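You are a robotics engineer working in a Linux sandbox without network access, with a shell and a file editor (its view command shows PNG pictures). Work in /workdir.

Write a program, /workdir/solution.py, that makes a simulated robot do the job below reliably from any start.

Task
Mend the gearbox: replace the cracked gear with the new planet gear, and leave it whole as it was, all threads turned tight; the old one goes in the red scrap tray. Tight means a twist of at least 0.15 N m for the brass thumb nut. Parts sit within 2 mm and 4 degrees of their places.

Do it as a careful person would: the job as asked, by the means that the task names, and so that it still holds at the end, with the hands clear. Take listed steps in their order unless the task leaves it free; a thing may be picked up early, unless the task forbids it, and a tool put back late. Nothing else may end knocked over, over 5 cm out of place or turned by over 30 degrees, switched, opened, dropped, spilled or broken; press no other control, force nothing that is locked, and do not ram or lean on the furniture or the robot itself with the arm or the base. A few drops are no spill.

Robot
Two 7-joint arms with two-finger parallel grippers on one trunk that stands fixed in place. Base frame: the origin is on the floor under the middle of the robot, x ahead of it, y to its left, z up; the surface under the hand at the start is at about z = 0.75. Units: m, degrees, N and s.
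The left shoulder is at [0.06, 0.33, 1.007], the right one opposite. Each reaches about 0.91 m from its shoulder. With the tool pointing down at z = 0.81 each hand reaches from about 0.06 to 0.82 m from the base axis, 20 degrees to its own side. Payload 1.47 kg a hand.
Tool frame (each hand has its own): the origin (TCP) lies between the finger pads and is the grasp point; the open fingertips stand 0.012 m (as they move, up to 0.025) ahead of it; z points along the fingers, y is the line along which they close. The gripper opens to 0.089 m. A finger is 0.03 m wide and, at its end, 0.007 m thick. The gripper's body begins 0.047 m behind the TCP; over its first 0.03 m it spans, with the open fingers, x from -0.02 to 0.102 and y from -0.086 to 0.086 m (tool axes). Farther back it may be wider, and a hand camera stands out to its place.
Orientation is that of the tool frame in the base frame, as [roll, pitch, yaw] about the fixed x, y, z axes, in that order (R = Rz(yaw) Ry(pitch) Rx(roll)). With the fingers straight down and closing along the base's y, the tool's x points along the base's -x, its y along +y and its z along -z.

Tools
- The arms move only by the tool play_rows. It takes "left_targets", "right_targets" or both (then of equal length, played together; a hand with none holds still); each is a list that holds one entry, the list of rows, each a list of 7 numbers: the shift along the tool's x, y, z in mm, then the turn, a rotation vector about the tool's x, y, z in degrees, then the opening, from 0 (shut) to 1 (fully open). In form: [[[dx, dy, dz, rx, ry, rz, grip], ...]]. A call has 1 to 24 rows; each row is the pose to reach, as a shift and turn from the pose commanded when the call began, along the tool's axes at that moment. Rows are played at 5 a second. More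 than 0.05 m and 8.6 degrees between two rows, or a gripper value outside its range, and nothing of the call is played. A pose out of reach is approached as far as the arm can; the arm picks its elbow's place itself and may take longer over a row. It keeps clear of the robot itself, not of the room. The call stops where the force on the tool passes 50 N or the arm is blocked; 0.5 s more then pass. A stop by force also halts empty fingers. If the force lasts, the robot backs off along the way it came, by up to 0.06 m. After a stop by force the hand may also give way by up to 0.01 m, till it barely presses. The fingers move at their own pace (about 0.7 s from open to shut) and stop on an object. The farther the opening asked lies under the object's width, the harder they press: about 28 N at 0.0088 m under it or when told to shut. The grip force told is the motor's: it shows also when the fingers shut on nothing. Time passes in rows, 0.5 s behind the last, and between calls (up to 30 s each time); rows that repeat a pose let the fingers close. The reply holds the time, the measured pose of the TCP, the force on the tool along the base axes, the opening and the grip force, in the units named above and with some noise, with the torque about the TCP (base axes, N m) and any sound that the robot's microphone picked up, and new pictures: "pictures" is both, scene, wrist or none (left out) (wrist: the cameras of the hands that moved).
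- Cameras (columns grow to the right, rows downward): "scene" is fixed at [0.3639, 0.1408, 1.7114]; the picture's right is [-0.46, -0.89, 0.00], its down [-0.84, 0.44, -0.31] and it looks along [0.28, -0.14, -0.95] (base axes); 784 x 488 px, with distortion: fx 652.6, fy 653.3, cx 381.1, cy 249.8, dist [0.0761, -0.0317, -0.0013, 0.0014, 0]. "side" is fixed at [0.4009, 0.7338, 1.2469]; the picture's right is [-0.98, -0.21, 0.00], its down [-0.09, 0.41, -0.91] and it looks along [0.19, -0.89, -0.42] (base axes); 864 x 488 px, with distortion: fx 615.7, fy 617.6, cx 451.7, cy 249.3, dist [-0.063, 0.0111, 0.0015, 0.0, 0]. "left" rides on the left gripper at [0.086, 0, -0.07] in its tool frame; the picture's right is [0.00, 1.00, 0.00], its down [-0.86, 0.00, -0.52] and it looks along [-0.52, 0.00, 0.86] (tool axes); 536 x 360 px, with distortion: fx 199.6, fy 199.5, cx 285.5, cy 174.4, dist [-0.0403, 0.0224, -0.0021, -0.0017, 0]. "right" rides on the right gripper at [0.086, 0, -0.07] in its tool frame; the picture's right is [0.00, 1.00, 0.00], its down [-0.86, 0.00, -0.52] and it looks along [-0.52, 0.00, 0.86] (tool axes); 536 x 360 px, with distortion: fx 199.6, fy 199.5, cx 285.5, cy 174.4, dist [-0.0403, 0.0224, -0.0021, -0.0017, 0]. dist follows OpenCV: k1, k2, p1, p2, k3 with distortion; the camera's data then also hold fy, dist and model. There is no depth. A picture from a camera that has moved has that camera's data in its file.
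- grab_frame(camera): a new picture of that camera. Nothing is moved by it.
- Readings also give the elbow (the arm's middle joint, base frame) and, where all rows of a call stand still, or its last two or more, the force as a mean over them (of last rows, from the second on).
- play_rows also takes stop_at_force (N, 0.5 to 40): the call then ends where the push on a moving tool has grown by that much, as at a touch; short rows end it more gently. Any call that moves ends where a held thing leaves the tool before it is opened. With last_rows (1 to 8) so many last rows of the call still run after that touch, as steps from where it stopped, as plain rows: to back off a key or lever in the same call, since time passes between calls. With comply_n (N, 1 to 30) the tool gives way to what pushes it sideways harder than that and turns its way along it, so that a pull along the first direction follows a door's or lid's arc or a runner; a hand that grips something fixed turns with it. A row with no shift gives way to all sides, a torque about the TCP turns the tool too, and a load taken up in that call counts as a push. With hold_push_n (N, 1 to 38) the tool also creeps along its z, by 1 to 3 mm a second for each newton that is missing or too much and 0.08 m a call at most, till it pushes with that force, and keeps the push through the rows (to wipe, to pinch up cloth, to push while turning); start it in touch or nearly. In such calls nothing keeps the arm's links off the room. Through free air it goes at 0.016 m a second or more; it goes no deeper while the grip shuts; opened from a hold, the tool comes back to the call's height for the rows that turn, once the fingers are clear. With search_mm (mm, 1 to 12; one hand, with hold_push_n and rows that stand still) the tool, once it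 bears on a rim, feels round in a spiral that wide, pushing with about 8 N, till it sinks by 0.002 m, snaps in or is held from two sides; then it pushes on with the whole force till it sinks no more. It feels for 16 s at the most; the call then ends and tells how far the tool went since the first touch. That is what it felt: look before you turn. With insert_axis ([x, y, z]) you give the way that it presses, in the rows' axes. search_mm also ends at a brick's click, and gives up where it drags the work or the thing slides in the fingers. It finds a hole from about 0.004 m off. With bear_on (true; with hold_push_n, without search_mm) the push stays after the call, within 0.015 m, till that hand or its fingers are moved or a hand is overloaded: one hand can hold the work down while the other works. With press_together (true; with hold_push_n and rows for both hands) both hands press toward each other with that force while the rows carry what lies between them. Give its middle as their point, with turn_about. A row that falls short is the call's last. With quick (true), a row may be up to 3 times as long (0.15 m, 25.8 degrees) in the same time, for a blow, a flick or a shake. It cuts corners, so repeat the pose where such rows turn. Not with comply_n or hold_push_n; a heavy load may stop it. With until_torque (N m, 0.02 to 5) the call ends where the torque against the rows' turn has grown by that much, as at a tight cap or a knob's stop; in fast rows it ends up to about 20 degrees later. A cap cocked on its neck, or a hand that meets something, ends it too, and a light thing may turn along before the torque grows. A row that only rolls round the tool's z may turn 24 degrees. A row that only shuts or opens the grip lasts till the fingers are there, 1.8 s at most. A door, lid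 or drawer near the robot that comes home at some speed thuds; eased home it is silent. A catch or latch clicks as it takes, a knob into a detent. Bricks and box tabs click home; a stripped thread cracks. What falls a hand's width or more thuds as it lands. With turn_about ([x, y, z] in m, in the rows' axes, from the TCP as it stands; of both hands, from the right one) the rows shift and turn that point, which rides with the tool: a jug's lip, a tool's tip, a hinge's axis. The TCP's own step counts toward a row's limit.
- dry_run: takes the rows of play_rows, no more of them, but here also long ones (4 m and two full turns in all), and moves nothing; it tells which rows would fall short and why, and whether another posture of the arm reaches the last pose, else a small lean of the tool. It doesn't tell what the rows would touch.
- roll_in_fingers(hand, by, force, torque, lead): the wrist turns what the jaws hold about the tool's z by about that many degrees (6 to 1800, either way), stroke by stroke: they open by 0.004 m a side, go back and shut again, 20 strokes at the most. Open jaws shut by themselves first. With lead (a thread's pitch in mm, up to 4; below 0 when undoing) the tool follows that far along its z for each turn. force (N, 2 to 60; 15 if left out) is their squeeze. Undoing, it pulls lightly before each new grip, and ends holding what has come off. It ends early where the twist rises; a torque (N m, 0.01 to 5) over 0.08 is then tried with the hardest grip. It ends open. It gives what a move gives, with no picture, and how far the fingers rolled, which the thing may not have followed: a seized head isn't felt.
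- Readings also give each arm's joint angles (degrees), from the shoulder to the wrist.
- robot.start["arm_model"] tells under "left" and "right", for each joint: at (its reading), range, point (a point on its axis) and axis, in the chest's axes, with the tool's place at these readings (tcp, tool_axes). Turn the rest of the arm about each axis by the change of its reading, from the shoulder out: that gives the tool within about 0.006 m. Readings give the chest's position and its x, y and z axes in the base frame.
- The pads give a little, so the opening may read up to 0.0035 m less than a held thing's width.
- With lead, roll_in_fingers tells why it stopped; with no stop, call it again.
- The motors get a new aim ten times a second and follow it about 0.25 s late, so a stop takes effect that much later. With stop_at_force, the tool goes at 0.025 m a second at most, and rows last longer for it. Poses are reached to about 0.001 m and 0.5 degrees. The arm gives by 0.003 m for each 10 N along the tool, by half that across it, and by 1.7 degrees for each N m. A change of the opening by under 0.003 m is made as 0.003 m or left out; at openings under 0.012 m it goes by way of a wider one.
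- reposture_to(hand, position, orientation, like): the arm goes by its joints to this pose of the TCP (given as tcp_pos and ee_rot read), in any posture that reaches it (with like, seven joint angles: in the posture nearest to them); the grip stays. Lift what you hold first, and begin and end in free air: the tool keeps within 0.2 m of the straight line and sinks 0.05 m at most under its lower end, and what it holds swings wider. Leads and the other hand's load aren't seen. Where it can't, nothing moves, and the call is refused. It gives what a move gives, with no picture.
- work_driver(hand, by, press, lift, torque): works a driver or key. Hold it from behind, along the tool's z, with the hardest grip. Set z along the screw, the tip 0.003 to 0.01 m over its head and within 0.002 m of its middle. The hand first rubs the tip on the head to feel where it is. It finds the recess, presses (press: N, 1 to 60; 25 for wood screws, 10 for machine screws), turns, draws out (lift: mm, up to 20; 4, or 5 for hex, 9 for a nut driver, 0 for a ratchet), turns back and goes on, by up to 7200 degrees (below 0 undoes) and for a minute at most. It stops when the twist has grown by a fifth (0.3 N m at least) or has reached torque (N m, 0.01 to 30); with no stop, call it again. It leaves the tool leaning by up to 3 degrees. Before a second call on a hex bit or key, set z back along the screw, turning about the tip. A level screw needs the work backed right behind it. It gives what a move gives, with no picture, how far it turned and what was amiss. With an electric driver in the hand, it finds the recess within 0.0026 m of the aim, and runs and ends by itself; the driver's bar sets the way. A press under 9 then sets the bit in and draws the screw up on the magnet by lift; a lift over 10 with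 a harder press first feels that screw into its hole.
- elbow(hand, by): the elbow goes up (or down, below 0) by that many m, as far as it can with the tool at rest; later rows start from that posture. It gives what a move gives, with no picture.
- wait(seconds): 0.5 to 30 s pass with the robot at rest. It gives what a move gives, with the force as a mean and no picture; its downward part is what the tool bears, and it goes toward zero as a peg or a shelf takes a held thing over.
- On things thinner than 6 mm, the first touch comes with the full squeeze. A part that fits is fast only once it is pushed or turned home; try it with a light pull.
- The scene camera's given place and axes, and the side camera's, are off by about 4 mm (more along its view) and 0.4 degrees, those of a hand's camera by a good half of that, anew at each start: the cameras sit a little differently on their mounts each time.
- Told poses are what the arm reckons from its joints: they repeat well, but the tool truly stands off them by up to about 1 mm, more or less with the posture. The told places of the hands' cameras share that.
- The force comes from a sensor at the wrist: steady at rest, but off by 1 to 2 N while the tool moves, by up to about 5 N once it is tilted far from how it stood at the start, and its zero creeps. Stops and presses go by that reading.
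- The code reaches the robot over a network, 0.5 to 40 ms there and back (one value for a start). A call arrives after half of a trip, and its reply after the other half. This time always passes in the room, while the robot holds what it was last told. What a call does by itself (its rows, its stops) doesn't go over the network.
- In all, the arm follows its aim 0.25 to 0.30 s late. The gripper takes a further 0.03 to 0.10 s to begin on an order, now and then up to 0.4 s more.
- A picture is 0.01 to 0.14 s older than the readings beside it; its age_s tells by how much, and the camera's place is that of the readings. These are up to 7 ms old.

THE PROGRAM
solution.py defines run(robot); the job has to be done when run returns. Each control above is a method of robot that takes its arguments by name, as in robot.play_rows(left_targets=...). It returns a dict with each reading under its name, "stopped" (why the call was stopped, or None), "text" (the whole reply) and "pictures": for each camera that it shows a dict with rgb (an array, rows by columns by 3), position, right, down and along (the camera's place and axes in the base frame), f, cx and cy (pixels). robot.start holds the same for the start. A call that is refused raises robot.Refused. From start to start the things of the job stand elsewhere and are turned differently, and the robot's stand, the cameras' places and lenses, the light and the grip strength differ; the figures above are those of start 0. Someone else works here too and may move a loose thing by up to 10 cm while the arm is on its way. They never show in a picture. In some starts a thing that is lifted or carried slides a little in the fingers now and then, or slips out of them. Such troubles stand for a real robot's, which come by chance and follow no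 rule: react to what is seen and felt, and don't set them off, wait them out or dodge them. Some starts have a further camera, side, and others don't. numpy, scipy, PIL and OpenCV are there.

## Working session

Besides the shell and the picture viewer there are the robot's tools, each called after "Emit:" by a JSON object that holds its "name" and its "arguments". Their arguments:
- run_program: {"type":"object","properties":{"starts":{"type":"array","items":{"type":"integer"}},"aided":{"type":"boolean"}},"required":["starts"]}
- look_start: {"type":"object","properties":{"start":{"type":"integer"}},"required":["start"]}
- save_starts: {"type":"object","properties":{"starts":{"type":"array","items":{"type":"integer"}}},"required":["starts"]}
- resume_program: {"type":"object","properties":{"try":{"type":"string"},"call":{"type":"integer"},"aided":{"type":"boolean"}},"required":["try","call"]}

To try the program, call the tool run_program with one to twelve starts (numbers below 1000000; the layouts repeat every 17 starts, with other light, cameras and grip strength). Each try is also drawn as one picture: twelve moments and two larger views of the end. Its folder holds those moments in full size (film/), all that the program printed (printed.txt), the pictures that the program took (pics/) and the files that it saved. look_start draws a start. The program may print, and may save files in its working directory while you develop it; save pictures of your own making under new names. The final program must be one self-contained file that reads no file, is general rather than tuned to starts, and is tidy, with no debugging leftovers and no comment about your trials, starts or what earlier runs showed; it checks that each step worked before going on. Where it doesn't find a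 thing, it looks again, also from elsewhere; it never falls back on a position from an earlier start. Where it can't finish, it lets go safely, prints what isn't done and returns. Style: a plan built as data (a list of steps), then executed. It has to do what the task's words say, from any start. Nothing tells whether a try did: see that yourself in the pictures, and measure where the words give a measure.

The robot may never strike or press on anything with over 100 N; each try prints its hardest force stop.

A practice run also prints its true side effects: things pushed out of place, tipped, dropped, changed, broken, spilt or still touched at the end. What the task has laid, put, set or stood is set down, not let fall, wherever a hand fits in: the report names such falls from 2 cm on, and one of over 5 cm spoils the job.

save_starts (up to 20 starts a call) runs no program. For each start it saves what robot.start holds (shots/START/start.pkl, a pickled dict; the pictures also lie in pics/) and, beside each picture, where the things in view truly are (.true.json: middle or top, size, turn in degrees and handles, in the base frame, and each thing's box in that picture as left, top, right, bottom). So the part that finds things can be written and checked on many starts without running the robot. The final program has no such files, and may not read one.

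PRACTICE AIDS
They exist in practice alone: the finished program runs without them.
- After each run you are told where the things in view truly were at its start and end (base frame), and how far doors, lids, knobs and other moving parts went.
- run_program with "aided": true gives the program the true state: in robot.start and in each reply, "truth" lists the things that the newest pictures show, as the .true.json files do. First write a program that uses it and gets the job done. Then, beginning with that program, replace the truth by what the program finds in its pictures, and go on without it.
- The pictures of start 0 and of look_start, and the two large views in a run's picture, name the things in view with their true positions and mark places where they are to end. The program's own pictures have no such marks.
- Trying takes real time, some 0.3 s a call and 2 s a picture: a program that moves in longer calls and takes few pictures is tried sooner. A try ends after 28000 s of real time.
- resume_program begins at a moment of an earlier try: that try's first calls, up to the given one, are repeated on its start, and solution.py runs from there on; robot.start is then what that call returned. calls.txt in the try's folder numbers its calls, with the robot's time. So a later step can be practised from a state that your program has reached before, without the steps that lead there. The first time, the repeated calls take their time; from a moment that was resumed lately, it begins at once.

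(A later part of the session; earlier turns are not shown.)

Emit:
{"name": "run_program", "arguments": {"starts": [111,112,113,114,115,116,117,118,119,120,121,122]}}

```text
start 111: the program ran to its end; ended at 753 s after 455 calls; force stops 0; side effects: none; picture: runs/038_start111/film.png
truly, at the start (base frame, m): sun gear middle [0.586, 0.08, 0.811], turned -90.0 degrees; planet gear middle [0.616, 0.08, 0.811], turned 10.0 degrees; planet gear middle [0.581, 0.179, 0.762], turned -20.0 degrees; planet gear middle [0.571, 0.054, 0.811], turned -110.0 degrees; ring gear middle [0.586, 0.08, 0.811], turned -90.0 degrees; gearbox cover middle [0.586, 0.08, 0.826], turned -90.0 degrees; brass thumb nut middle [0.616, 0.08, 0.837], turned -90.0 degrees; brass thumb nut middle [0.571, 0.106, 0.837], turned -90.0 degrees; brass thumb nut middle [0.571, 0.054, 0.837], turned -90.0 degrees; cracked gear middle [0.571, 0.106, 0.811], turned 130.0 degrees; scrap top [0.506, -0.053, 0.756], turned 55.0 degrees; red scrap tray middle [0.506, -0.053, 0.763], turned 55.0 degrees; nozzle case middle [0.471, 0.415, 0.773], turned -90.0 degrees; glue stick middle [0.561, 0.415, 0.793], turned -90.0 degrees; grease pot middle [0.471, 0.495, 0.771], turned -90.0 degrees; cleaner bottle middle [0.561, 0.495, 0.8], turned -90.0 degrees
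truly, at the end (base frame, m): sun gear middle [0.586, 0.08, 0.811], turned -89.0 degrees; planet gear middle [0.616, 0.08, 0.811], turned 10.0 degrees; planet gear middle [0.571, 0.106, 0.811], turned -170.0 degrees; planet gear middle [0.571, 0.054, 0.811], turned -111.0 degrees; ring gear middle [0.586, 0.08, 0.811], turned -90.0 degrees; gearbox cover middle [0.586, 0.08, 0.826], turned -90.0 degrees; brass thumb nut middle [0.616, 0.08, 0.837], turned -28.0 degrees; brass thumb nut middle [0.571, 0.106, 0.837], turned -37.0 degrees; brass thumb nut middle [0.571, 0.054, 0.837], turned -51.0 degrees; cracked gear middle [0.507, -0.056, 0.766], turned 129.0 degrees; scrap top [0.506, -0.053, 0.756], turned 55.0 degrees; nozzle case middle [0.471, 0.415, 0.773], turned -90.0 degrees; glue stick middle [0.561, 0.415, 0.793], turned -90.0 degrees; grease pot middle [0.471, 0.495, 0.771], turned -90.0 degrees; cleaner bottle middle [0.561, 0.495, 0.8], turned -90.0 degrees
the first nut is tight at 0.23 N m
the second nut is tight at 0.24 N m
the third nut is tight at 0.22 N m
the gearbox is mended

start 112: the program ran to its end; ended at 736 s after 450 calls; force stops 0; side effects: none; picture: runs/038_start112/film.png
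truly, at the start (base frame, m): sun gear middle [0.586, 0.03, 0.811], turned -90.0 degrees; planet gear middle [0.616, 0.03, 0.811], turned 10.0 degrees; planet gear middle [0.516, -0.05, 0.762], turned 154.0 degrees; planet gear middle [0.571, 0.004, 0.811], turned -110.0 degrees; ring gear middle [0.586, 0.03, 0.811], turned -90.0 degrees; gearbox cover middle [0.586, 0.03, 0.826], turned -90.0 degrees; brass thumb nut middle [0.616, 0.03, 0.837], turned -90.0 degrees; brass thumb nut middle [0.571, 0.056, 0.837], turned -90.0 degrees; brass thumb nut middle [0.571, 0.004, 0.837], turned -90.0 degrees; cracked gear middle [0.571, 0.056, 0.811], turned 130.0 degrees; scrap top [0.695, 0.026, 0.756], turned 145.0 degrees; nozzle case middle [0.471, 0.365, 0.773], turned -90.0 degrees; glue stick middle [0.561, 0.365, 0.793], turned -90.0 degrees; grease pot middle [0.471, 0.445, 0.771], turned -90.0 degrees; cleaner bottle middle [0.561, 0.445, 0.8], turned -90.0 degrees; red scrap tray middle [0.695, 0.026, 0.763], turned 145.0 degrees
truly, at the end (base frame, m): sun gear middle [0.586, 0.03, 0.811], turned -90.0 degrees; planet gear middle [0.616, 0.03, 0.811], turned 11.0 degrees; planet gear middle [0.571, 0.056, 0.811], turned -150.0 degrees; planet gear middle [0.571, 0.004, 0.811], turned -111.0 degrees; ring gear middle [0.586, 0.031, 0.811], turned -90.0 degrees; gearbox cover middle [0.586, 0.03, 0.826], turned -90.0 degrees; brass thumb nut middle [0.616, 0.03, 0.837], turned -13.0 degrees; brass thumb nut middle [0.571, 0.056, 0.837], turned -33.0 degrees; brass thumb nut middle [0.571, 0.004, 0.837], turned -30.0 degrees; cracked gear middle [0.696, 0.025, 0.766], turned 40.0 degrees; scrap top [0.695, 0.026, 0.756], turned 145.0 degrees; nozzle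 case middle [0.471, 0.365, 0.773], turned -90.0 degrees; glue stick middle [0.561, 0.365, 0.793], turned -90.0 degrees; grease pot middle [0.471, 0.445, 0.771], turned -90.0 degrees; cleaner bottle middle [0.561, 0.445, 0.8], turned -90.0 degrees
the first nut is tight at 0.21 N m
the second nut is tight at 0.26 N m
the third nut is tight at 0.28 N m
the gearbox is mended

start 113: the program ran to its end; ended at 988 s after 571 calls; force stops 0; side effects: none; picture: runs/038_start113/film.png
truly, at the start (base frame, m): sun gear middle [0.586, 0.08, 0.811], turned -90.0 degrees; planet gear middle [0.616, 0.08, 0.811], turned 10.0 degrees; planet gear middle [0.652, 0.148, 0.762], turned -86.0 degrees; planet gear middle [0.571, 0.054, 0.811], turned -110.0 degrees; ring gear middle [0.586, 0.08, 0.811], turned -90.0 degrees; gearbox cover middle [0.586, 0.08, 0.826], turned -90.0 degrees; brass thumb nut middle [0.616, 0.08, 0.837], turned -90.0 degrees; brass thumb nut middle [0.571, 0.106, 0.837], turned -90.0 degrees; brass thumb nut middle [0.571, 0.054, 0.837], turned -90.0 degrees; cracked gear middle [0.571, 0.106, 0.811], turned 130.0 degrees; scrap top [0.716, -0.09, 0.756], turned -90.0 degrees; nozzle case middle [0.471, 0.415, 0.773], turned -90.0 degrees; glue stick middle [0.561, 0.415, 0.793], turned -90.0 degrees; grease pot middle [0.471, 0.495, 0.771], turned -90.0 degrees; cleaner bottle middle [0.561, 0.495, 0.8], turned -90.0 degrees
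truly, at the end (base frame, m): sun gear middle [0.586, 0.08, 0.811], turned -90.0 degrees; planet gear middle [0.616, 0.08, 0.811], turned 11.0 degrees; planet gear middle [0.571, 0.106, 0.811], turned -170.0 degrees; planet gear middle [0.571, 0.054, 0.811], turned -111.0 degrees; ring gear middle [0.586, 0.081, 0.811], turned -90.0 degrees; gearbox cover middle [0.586, 0.08, 0.826], turned -90.0 degrees; brass thumb nut middle [0.616, 0.08, 0.837], turned -26.0 degrees; brass thumb nut middle [0.571, 0.106, 0.837], turned -34.0 degrees; brass thumb nut middle [0.571, 0.054, 0.837], turned 46.0 degrees; cracked gear middle [0.714, -0.092, 0.766], turned 91.0 degrees; scrap top [0.716, -0.09, 0.756], turned -90.0 degrees; nozzle case middle [0.471, 0.415, 0.773], turned -90.0 degrees; glue stick middle [0.561, 0.415, 0.793], turned -90.0 degrees; grease pot middle [0.471, 0.495, 0.771], turned -90.0 degrees; cleaner bottle middle [0.561, 0.495, 0.8], turned -90.0 degrees
the first nut is tight at 0.29 N m
the second nut is tight at 0.25 N m
trying again: the third nut slipped out of the fingers
trying again: the third nut slipped out of the fingers
trying again: the fingers did not get hold of the third nut
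the third nut is tight at 0.23 N m
the gearbox is mended

start 114: the program ran to its end; ended at 871 s after 513 calls; force stops 0; side effects: none; picture: runs/038_start114/film.png
truly, at the start (base frame, m): sun gear middle [0.636, 0.03, 0.811], turned -90.0 degrees; planet gear middle [0.666, 0.03, 0.811], turned 10.0 degrees; planet gear middle [0.728, 0.054, 0.762], turned 176.0 degrees; planet gear middle [0.621, 0.004, 0.811], turned -110.0 degrees; ring gear middle [0.636, 0.03, 0.811], turned -90.0 degrees; gearbox cover middle [0.636, 0.03, 0.826], turned -90.0 degrees; brass thumb nut middle [0.666, 0.03, 0.837], turned -90.0 degrees; brass thumb nut middle [0.621, 0.056, 0.837], turned -90.0 degrees; brass thumb nut middle [0.621, 0.004, 0.837], turned -90.0 degrees; cracked gear middle [0.621, 0.056, 0.811], turned 130.0 degrees; scrap top [0.679, -0.125, 0.756], turned -153.0 degrees; nozzle case middle [0.521, 0.365, 0.773], turned -90.0 degrees; glue stick middle [0.611, 0.365, 0.793], turned -90.0 degrees; grease pot middle [0.521, 0.445, 0.771], turned -90.0 degrees; red scrap tray middle [0.679, -0.125, 0.763], turned -153.0 degrees; cleaner bottle middle [0.611, 0.445, 0.8], turned -90.0 degrees
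truly, at the end (base frame, m): sun gear middle [0.636, 0.03, 0.811], turned -90.0 degrees; planet gear middle [0.666, 0.03, 0.811], turned 10.0 degrees; planet gear middle [0.621, 0.056, 0.811], turned -90.0 degrees; planet gear middle [0.621, 0.004, 0.811], turned -110.0 degrees; ring gear middle [0.636, 0.03, 0.811], turned -90.0 degrees; gearbox cover middle [0.636, 0.03, 0.826], turned -90.0 degrees; brass thumb nut middle [0.666, 0.03, 0.837], turned -10.0 degrees; brass thumb nut middle [0.621, 0.056, 0.837], turned -28.0 degrees; brass thumb nut middle [0.621, 0.004, 0.837], turned -26.0 degrees; cracked gear middle [0.678, -0.124, 0.766], turned 72.0 degrees; scrap top [0.679, -0.125, 0.756], turned -153.0 degrees; nozzle case middle [0.521, 0.365, 0.773], turned -90.0 degrees; glue stick middle [0.611, 0.365, 0.793], turned -90.0 degrees; grease pot middle [0.521, 0.445, 0.771], turned -90.0 degrees; cleaner bottle middle [0.611, 0.445, 0.8], turned -90.0 degrees
trying again: the third nut slipped out of the fingers
the first nut is tight at 0.22 N m
the second nut is tight at 0.21 N m
the third nut is tight at 0.26 N m
the gearbox is mended

start 115: the program ran to its end; ended at 744 s after 451 calls; force stops 0; side effects: none; picture: runs/038_start115/film.png
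truly, at the start (base frame, m): sun gear middle [0.586, -0.02, 0.811], turned -90.0 degrees; planet gear middle [0.616, -0.02, 0.811], turned 10.0 degrees; planet gear middle [0.426, -0.091, 0.76], turned 101.0 degrees; planet gear middle [0.571, -0.046, 0.811], turned -110.0 degrees; ring gear middle [0.586, -0.02, 0.811], turned -90.0 degrees; gearbox cover middle [0.586, -0.02, 0.826], turned -90.0 degrees; brass thumb nut middle [0.616, -0.02, 0.837], turned -90.0 degrees; brass thumb nut middle [0.571, 0.006, 0.837], turned -90.0 degrees; brass thumb nut middle [0.571, -0.046, 0.837], turned -90.0 degrees; cracked gear middle [0.571, 0.006, 0.811], turned 130.0 degrees; scrap top [0.543, 0.101, 0.756], turned -17.0 degrees; nozzle case middle [0.471, 0.315, 0.773], turned -90.0 degrees; red scrap tray middle [0.543, 0.101, 0.763], turned -17.0 degrees; glue stick middle [0.561, 0.315, 0.793], turned -90.0 degrees; grease pot middle [0.471, 0.395, 0.771], turned -90.0 degrees; cleaner bottle middle [0.561, 0.395, 0.8], turned -90.0 degrees
truly, at the end (base frame, m): sun gear middle [0.586, -0.02, 0.811], turned -89.0 degrees; planet gear middle [0.616, -0.02, 0.811], turned 10.0 degrees; planet gear middle [0.571, 0.006, 0.811], turned 110.0 degrees; planet gear middle [0.571, -0.046, 0.811], turned -110.0 degrees; ring gear middle [0.586, -0.02, 0.811], turned -90.0 degrees; gearbox cover middle [0.586, -0.02, 0.826], turned -90.0 degrees; brass thumb nut middle [0.616, -0.02, 0.837], turned 7.0 degrees; brass thumb nut middle [0.571, 0.006, 0.837], turned -30.0 degrees; brass thumb nut middle [0.571, -0.046, 0.837], turned -28.0 degrees; cracked gear middle [0.544, 0.099, 0.766], turned -100.0 degrees; scrap top [0.543, 0.101, 0.756], turned -17.0 degrees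; nozzle case middle [0.471, 0.315, 0.773], turned -90.0 degrees; glue stick middle [0.561, 0.315, 0.793], turned -90.0 degrees; grease pot middle [0.471, 0.395, 0.771], turned -90.0 degrees; cleaner bottle middle [0.561, 0.395, 0.8], turned -90.0 degrees
the first nut is tight at 0.26 N m
the second nut is tight at 0.19 N m
the third nut is tight at 0.29 N m
the gearbox is mended

start 116: the program ran to its end; ended at 811 s after 473 calls; force stops 0; side effects: none; picture: runs/038_start116/film.png
truly, at the start (base frame, m): sun gear middle [0.686, 0.08, 0.811], turned -90.0 degrees; planet gear middle [0.716, 0.08, 0.811], turned 10.0 degrees; planet gear middle [0.641, 0.215, 0.762], turned 39.0 degrees; planet gear middle [0.671, 0.054, 0.811], turned -110.0 degrees; ring gear middle [0.686, 0.08, 0.811], turned -90.0 degrees; gearbox cover middle [0.686, 0.08, 0.826], turned -90.0 degrees; brass thumb nut middle [0.716, 0.08, 0.837], turned -90.0 degrees; brass thumb nut middle [0.671, 0.106, 0.837], turned -90.0 degrees; brass thumb nut middle [0.671, 0.054, 0.837], turned -90.0 degrees; cracked gear middle [0.671, 0.106, 0.811], turned 130.0 degrees; scrap top [0.683, -0.119, 0.756], turned 150.0 degrees; nozzle case middle [0.571, 0.415, 0.773], turned -90.0 degrees
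truly, at the end (base frame, m): sun gear middle [0.686, 0.08, 0.811], turned -90.0 degrees; planet gear middle [0.716, 0.08, 0.811], turned 10.0 degrees; planet gear middle [0.671, 0.106, 0.811], turned 29.0 degrees; planet gear middle [0.671, 0.054, 0.811], turned -110.0 degrees; ring gear middle [0.686, 0.08, 0.811], turned -90.0 degrees; gearbox cover middle [0.686, 0.08, 0.826], turned -90.0 degrees; brass thumb nut middle [0.716, 0.08, 0.837], turned -25.0 degrees; brass thumb nut middle [0.671, 0.106, 0.837], turned -41.0 degrees; brass thumb nut middle [0.671, 0.054, 0.837], turned -43.0 degrees; cracked gear middle [0.679, -0.123, 0.766], turned 10.0 degrees; scrap top [0.683, -0.119, 0.756], turned 150.0 degrees; nozzle case middle [0.571, 0.415, 0.773], turned -90.0 degrees
the first nut is tight at 0.26 N m
the second nut is tight at 0.19 N m
the third nut is tight at 0.23 N m
the gearbox is mended

start 117: the program ran to its end; ended at 987 s after 572 calls; force stops 0; side effects: none; picture: runs/038_start117/film.png
truly, at the start (base frame, m): sun gear middle [0.586, 0.08, 0.811], turned -90.0 degrees; planet gear middle [0.616, 0.08, 0.811], turned 10.0 degrees; planet gear middle [0.532, -0.181, 0.762], turned -137.0 degrees; planet gear middle [0.571, 0.054, 0.811], turned -110.0 degrees; ring gear middle [0.586, 0.08, 0.811], turned -90.0 degrees; gearbox cover middle [0.586, 0.08, 0.826], turned -90.0 degrees; brass thumb nut middle [0.616, 0.08, 0.837], turned -90.0 degrees; brass thumb nut middle [0.571, 0.106, 0.837], turned -90.0 degrees; brass thumb nut middle [0.571, 0.054, 0.837], turned -90.0 degrees; cracked gear middle [0.571, 0.106, 0.811], turned 130.0 degrees; scrap top [0.705, -0.014, 0.756], turned -99.0 degrees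; nozzle case middle [0.471, 0.415, 0.773], turned -90.0 degrees; glue stick middle [0.561, 0.415, 0.793], turned -90.0 degrees; red scrap tray middle [0.705, -0.014, 0.763], turned -99.0 degrees; grease pot middle [0.471, 0.495, 0.771], turned -90.0 degrees; cleaner bottle middle [0.561, 0.495, 0.8], turned -90.0 degrees
truly, at the end (base frame, m): sun gear middle [0.586, 0.08, 0.811], turned -89.0 degrees; planet gear middle [0.616, 0.08, 0.811], turned 10.0 degrees; planet gear middle [0.571, 0.106, 0.811], turned -111.0 degrees; planet gear middle [0.571, 0.054, 0.811], turned -110.0 degrees; ring gear middle [0.586, 0.08, 0.811], turned -90.0 degrees; gearbox cover middle [0.586, 0.08, 0.826], turned -90.0 degrees; brass thumb nut middle [0.616, 0.08, 0.837], turned -100.0 degrees; brass thumb nut middle [0.571, 0.106, 0.837], turned -50.0 degrees; brass thumb nut middle [0.571, 0.054, 0.837], turned -29.0 degrees; cracked gear middle [0.703, -0.015, 0.766], turned 94.0 degrees; scrap top [0.705, -0.014, 0.756], turned -99.0 degrees; nozzle case middle [0.471, 0.415, 0.773], turned -90.0 degrees; glue stick middle [0.561, 0.415, 0.793], turned -90.0 degrees; cleaner bottle middle [0.561, 0.495, 0.8], turned -90.0 degrees
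trying again: the first nut slipped out of the fingers
trying again: the new gear slipped out of the fingers
the first nut is tight at 0.19 N m
the second nut is tight at 0.23 N m
the third nut is tight at 0.20 N m
the gearbox is mended

start 118: the program ran to its end; ended at 769 s after 463 calls; force stops 0; side effects: none; picture: runs/038_start118/film.png
truly, at the start (base frame, m): sun gear middle [0.586, 0.08, 0.811], turned -90.0 degrees; planet gear middle [0.616, 0.08, 0.811], turned 10.0 degrees; planet gear middle [0.534, -0.052, 0.762], turned -134.0 degrees; planet gear middle [0.571, 0.054, 0.811], turned -110.0 degrees; ring gear middle [0.586, 0.08, 0.811], turned -90.0 degrees; gearbox cover middle [0.586, 0.08, 0.826], turned -90.0 degrees; brass thumb nut middle [0.616, 0.08, 0.837], turned -90.0 degrees; brass thumb nut middle [0.571, 0.106, 0.837], turned -90.0 degrees; brass thumb nut middle [0.571, 0.054, 0.837], turned -90.0 degrees; cracked gear middle [0.571, 0.106, 0.811], turned 130.0 degrees; scrap top [0.636, -0.097, 0.756], turned -8.0 degrees; red scrap tray middle [0.636, -0.097, 0.763], turned -8.0 degrees; nozzle case middle [0.471, 0.415, 0.773], turned -90.0 degrees; glue stick middle [0.561, 0.415, 0.793], turned -90.0 degrees; grease pot middle [0.471, 0.495, 0.771], turned -90.0 degrees; cleaner bottle middle [0.561, 0.495, 0.8], turned -90.0 degrees
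truly, at the end (base frame, m): sun gear middle [0.586, 0.08, 0.811], turned -92.0 degrees; planet gear middle [0.616, 0.08, 0.811], turned 10.0 degrees; planet gear middle [0.571, 0.106, 0.811], turned -110.0 degrees; planet gear middle [0.571, 0.054, 0.811], turned -110.0 degrees; ring gear middle [0.586, 0.08, 0.811], turned -90.0 degrees; gearbox cover middle [0.586, 0.08, 0.826], turned -90.0 degrees; brass thumb nut middle [0.616, 0.08, 0.837], turned -71.0 degrees; brass thumb nut middle [0.571, 0.106, 0.837], turned -73.0 degrees; brass thumb nut middle [0.571, 0.054, 0.837], turned -30.0 degrees; cracked gear middle [0.637, -0.101, 0.766], turned -89.0 degrees; scrap top [0.636, -0.097, 0.756], turned -9.0 degrees; nozzle case middle [0.471, 0.415, 0.773], turned -90.0 degrees; glue stick middle [0.561, 0.415, 0.793], turned -90.0 degrees; cleaner bottle middle [0.561, 0.495, 0.8], turned -90.0 degrees
the first nut is tight at 0.20 N m
the second nut is tight at 0.23 N m
the third nut is tight at 0.23 N m
the gearbox is mended

start 119: the program ran to its end; ended at 835 s after 495 calls; force stops 0; side effects: none; picture: runs/038_start119/film.png
truly, at the start (base frame, m): sun gear middle [0.586, 0.03, 0.811], turned -90.0 degrees; planet gear middle [0.616, 0.03, 0.811], turned 10.0 degrees; planet gear middle [0.583, 0.2, 0.762], turned 28.0 degrees; planet gear middle [0.571, 0.004, 0.811], turned -110.0 degrees; ring gear middle [0.586, 0.03, 0.811], turned -90.0 degrees; gearbox cover middle [0.586, 0.03, 0.826], turned -90.0 degrees; brass thumb nut middle [0.616, 0.03, 0.837], turned -90.0 degrees; brass thumb nut middle [0.571, 0.056, 0.837], turned -90.0 degrees; brass thumb nut middle [0.571, 0.004, 0.837], turned -90.0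 degrees; cracked gear middle [0.571, 0.056, 0.811], turned 130.0 degrees; scrap top [0.693, -0.154, 0.756], turned 91.0 degrees; red scrap tray middle [0.693, -0.154, 0.763], turned 91.0 degrees; nozzle case middle [0.471, 0.365, 0.773], turned -90.0 degrees; glue stick middle [0.561, 0.365, 0.793], turned -90.0 degrees
truly, at the end (base frame, m): sun gear middle [0.586, 0.03, 0.811], turned -91.0 degrees; planet gear middle [0.616, 0.03, 0.811], turned 10.0 degrees; planet gear middle [0.571, 0.056, 0.811], turned 10.0 degrees; planet gear middle [0.571, 0.004, 0.811], turned -110.0 degrees; ring gear middle [0.586, 0.03, 0.811], turned -90.0 degrees; gearbox cover middle [0.586, 0.03, 0.826], turned -90.0 degrees; brass thumb nut middle [0.616, 0.03, 0.837], turned -8.0 degrees; brass thumb nut middle [0.571, 0.056, 0.837], turned -83.0 degrees; brass thumb nut middle [0.571, 0.004, 0.837], turned 90.0 degrees; cracked gear middle [0.689, -0.152, 0.766], turned 110.0 degrees; scrap top [0.693, -0.154, 0.756], turned 91.0 degrees; nozzle case middle [0.471, 0.365, 0.773], turned -90.0 degrees; glue stick middle [0.561, 0.365, 0.793], turned -90.0 degrees; cleaner bottle middle [0.561, 0.445, 0.8], turned -90.0 degrees
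the first nut is tight at 0.22 N m
the second nut is tight at 0.23 N m
trying again: the fingers did not get hold of the third nut
the third nut is tight at 0.19 N m
the gearbox is mended

start 120: the program ran to its end; ended at 832 s after 490 calls; force stops 0; side effects: none; picture: runs/038_start120/film.png
truly, at the start (base frame, m): sun gear middle [0.586, 0.08, 0.811], turned -90.0 degrees; planet gear middle [0.616, 0.08, 0.811], turned 10.0 degrees; planet gear middle [0.497, 0.144, 0.762], turned 4.0 degrees; planet gear middle [0.571, 0.054, 0.811], turned -110.0 degrees; ring gear middle [0.586, 0.08, 0.811], turned -90.0 degrees; gearbox cover middle [0.586, 0.08, 0.826], turned -90.0 degrees; brass thumb nut middle [0.616, 0.08, 0.837], turned -90.0 degrees; brass thumb nut middle [0.571, 0.106, 0.837], turned -90.0 degrees; brass thumb nut middle [0.571, 0.054, 0.837], turned -90.0 degrees; cracked gear middle [0.571, 0.106, 0.811], turned 130.0 degrees; scrap top [0.699, -0.052, 0.756], turned 94.0 degrees; red scrap tray middle [0.699, -0.052, 0.763], turned 94.0 degrees; nozzle case middle [0.471, 0.415, 0.773], turned -90.0 degrees; glue stick middle [0.561, 0.415, 0.793], turned -90.0 degrees
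truly, at the end (base frame, m): sun gear middle [0.586, 0.08, 0.811], turned -91.0 degrees; planet gear middle [0.616, 0.08, 0.811], turned 11.0 degrees; planet gear middle [0.571, 0.106, 0.811], turned 130.0 degrees; planet gear middle [0.571, 0.054, 0.811], turned -110.0 degrees; ring gear middle [0.586, 0.08, 0.811], turned -90.0 degrees; gearbox cover middle [0.586, 0.08, 0.826], turned -90.0 degrees; brass thumb nut middle [0.616, 0.08, 0.837], turned -60.0 degrees; brass thumb nut middle [0.571, 0.106, 0.837], turned -41.0 degrees; brass thumb nut middle [0.571, 0.054, 0.837], turned -27.0 degrees; cracked gear middle [0.698, -0.056, 0.766], turned 95.0 degrees; scrap top [0.699, -0.052, 0.756], turned 94.0 degrees; nozzle case middle [0.471, 0.415, 0.773], turned -90.0 degrees; glue stick middle [0.561, 0.415, 0.793], turned -90.0 degrees; cleaner bottle middle [0.561, 0.495, 0.8], turned -90.0 degrees
trying again: the fingers did not get hold of the first nut
the first nut is tight at 0.25 N m
the second nut is tight at 0.26 N m
the third nut is tight at 0.24 N m
the gearbox is mended

start 121: the program ran to its end; ended at 838 s after 493 calls; force stops 0; side effects: none; picture: runs/038_start121/film.png
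truly, at the start (base frame, m): sun gear middle [0.586, 0.08, 0.811], turned -90.0 degrees; planet gear middle [0.616, 0.08, 0.811], turned 10.0 degrees; planet gear middle [0.574, -0.02, 0.762], turned 117.0 degrees; planet gear middle [0.571, 0.054, 0.811], turned -110.0 degrees; ring gear middle [0.586, 0.08, 0.811], turned -90.0 degrees; gearbox cover middle [0.586, 0.08, 0.826], turned -90.0 degrees; brass thumb nut middle [0.616, 0.08, 0.837], turned -90.0 degrees; brass thumb nut middle [0.571, 0.106, 0.837], turned -90.0 degrees; brass thumb nut middle [0.571, 0.054, 0.837], turned -90.0 degrees; cracked gear middle [0.571, 0.106, 0.811], turned 130.0 degrees; scrap top [0.716, -0.09, 0.756], turned -90.0 degrees; nozzle case middle [0.471, 0.415, 0.773], turned -90.0 degrees; glue stick middle [0.561, 0.415, 0.793], turned -90.0 degrees; grease pot middle [0.471, 0.495, 0.771], turned -90.0 degrees; cleaner bottle middle [0.561, 0.495, 0.8], turned -90.0 degrees
truly, at the end (base frame, m): sun gear middle [0.586, 0.08, 0.811], turned -90.0 degrees; planet gear middle [0.616, 0.08, 0.811], turned 10.0 degrees; planet gear middle [0.571, 0.106, 0.811], turned 131.0 degrees; planet gear middle [0.571, 0.054, 0.811], turned -110.0 degrees; ring gear middle [0.586, 0.08, 0.811], turned -90.0 degrees; gearbox cover middle [0.586, 0.08, 0.826], turned -90.0 degrees; brass thumb nut middle [0.616, 0.08, 0.837], turned -7.0 degrees; brass thumb nut middle [0.571, 0.106, 0.837], turned -38.0 degrees; brass thumb nut middle [0.571, 0.054, 0.837], turned -24.0 degrees; cracked gear middle [0.714, -0.09, 0.766], turned 101.0 degrees; scrap top [0.716, -0.09, 0.756], turned -90.0 degrees; nozzle case middle [0.471, 0.415, 0.773], turned -90.0 degrees; glue stick middle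 [0.561, 0.415, 0.793], turned -90.0 degrees; cleaner bottle middle [0.561, 0.495, 0.8], turned -90.0 degrees
trying again: the fingers did not get hold of the new gear
the first nut is tight at 0.20 N m
the second nut is tight at 0.22 N m
the third nut is tight at 0.26 N m
the gearbox is mended

start 122: the program ran to its end; ended at 835 s after 484 calls; force stops 0; side effects: none; picture: runs/038_start122/film.png
truly, at the start (base frame, m): sun gear middle [0.586, 0.08, 0.811], turned -90.0 degrees; planet gear middle [0.616, 0.08, 0.811], turned 10.0 degrees; planet gear middle [0.619, 0.171, 0.762], turned -43.0 degrees; planet gear middle [0.571, 0.054, 0.811], turned -110.0 degrees; ring gear middle [0.586, 0.08, 0.811], turned -90.0 degrees; gearbox cover middle [0.586, 0.08, 0.826], turned -90.0 degrees; brass thumb nut middle [0.616, 0.08, 0.837], turned -90.0 degrees; brass thumb nut middle [0.571, 0.106, 0.837], turned -90.0 degrees; brass thumb nut middle [0.571, 0.054, 0.837], turned -90.0 degrees; cracked gear middle [0.571, 0.106, 0.811], turned 130.0 degrees; scrap top [0.56, -0.076, 0.756], turned 144.0 degrees; nozzle case middle [0.471, 0.415, 0.773], turned -90.0 degrees; glue stick middle [0.561, 0.415, 0.793], turned -90.0 degrees; red scrap tray middle [0.56, -0.076, 0.763], turned 144.0 degrees; grease pot middle [0.471, 0.495, 0.771], turned -90.0 degrees; cleaner bottle middle [0.561, 0.495, 0.8], turned -90.0 degrees
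truly, at the end (base frame, m): sun gear middle [0.586, 0.08, 0.811], turned -90.0 degrees; planet gear middle [0.616, 0.08, 0.811], turned 10.0 degrees; planet gear middle [0.571, 0.106, 0.811], turned -151.0 degrees; planet gear middle [0.571, 0.054, 0.811], turned -110.0 degrees; ring gear middle [0.586, 0.08, 0.811], turned -90.0 degrees; gearbox cover middle [0.586, 0.08, 0.826], turned -90.0 degrees; brass thumb nut middle [0.616, 0.08, 0.837], turned -31.0 degrees; brass thumb nut middle [0.571, 0.106, 0.837], turned -31.0 degrees; brass thumb nut middle [0.571, 0.054, 0.837], turned -26.0 degrees; cracked gear middle [0.561, -0.079, 0.766], turned 88.0 degrees; scrap top [0.56, -0.076, 0.756], turned 144.0 degrees; nozzle case middle [0.471, 0.415, 0.773], turned -90.0 degrees; glue stick middle [0.561, 0.415, 0.793], turned -90.0 degrees; cleaner bottle middle [0.561, 0.495, 0.8], turned -90.0 degrees
the first nut is tight at 0.26 N m
trying again: the fingers did not get hold of the second nut
the second nut is tight at 0.25 N m
the third nut is tight at 0.21 N m
the gearbox is mended
```

View /workdir/runs/038_start117/film.png

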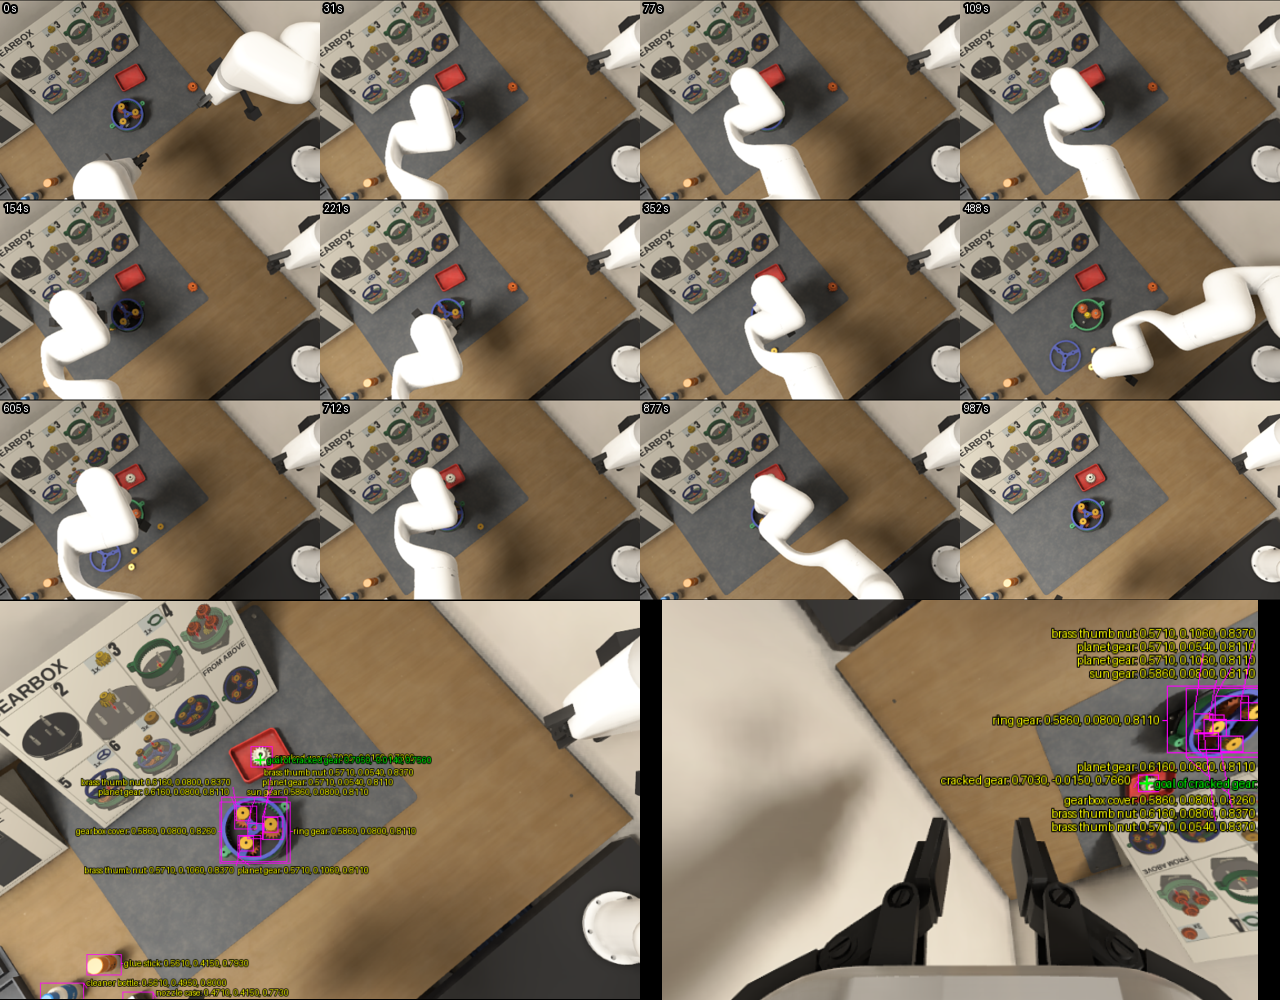

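```bash
cd /workdir && md5sum solution.py runs/037_start99/solution.py runs/038_start122/solution.py && cat runs/03[78]_start*/printed.txt | sed 's/the \(first\|second\|third\) nut is tight at/tight/' | sort | uniq -c && echo slips: $(grep -l slipped runs/03[78]_start*/printed.txt | wc -l) missed: $(grep -l "did not get hold" runs/03[78]_start*/printed.txt | wc -l)
```

```text
434439ccdcdefcbfe3d75fca7c0c3198  solution.py
434439ccdcdefcbfe3d75fca7c0c3198  runs/037_start99/solution.py
434439ccdcdefcbfe3d75fca7c0c3198  runs/038_start122/solution.py
     24 the gearbox is mended
      7 tight 0.19 N m
      4 tight 0.20 N m
     10 tight 0.21 N m
      7 tight 0.22 N m
     14 tight 0.23 N m
      6 tight 0.24 N m
      5 tight 0.25 N m
     11 tight 0.26 N m
      4 tight 0.27 N m
      2 tight 0.28 N m
      2 tight 0.29 N m
      1 trying again: something was in the way of the left hand
      2 trying again: the cover slipped out of the fingers
      1 trying again: the fingers did not get hold of the cover
      2 trying again: the fingers did not get hold of the cracked gear
      2 trying again: the fingers did not get hold of the first nut
      2 trying again: the fingers did not get hold of the new gear
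      1 trying again: the fingers did not get hold of the second nut
      2 trying again: the fingers did not get hold of the third nut
      1 trying again: the first nut is hard to get at
      1 trying again: the first nut slipped out of the fingers
      1 trying again: the new gear slipped out of the fingers
      5 trying again: the third nut slipped out of the fingers
slips: 7 missed: 10
```

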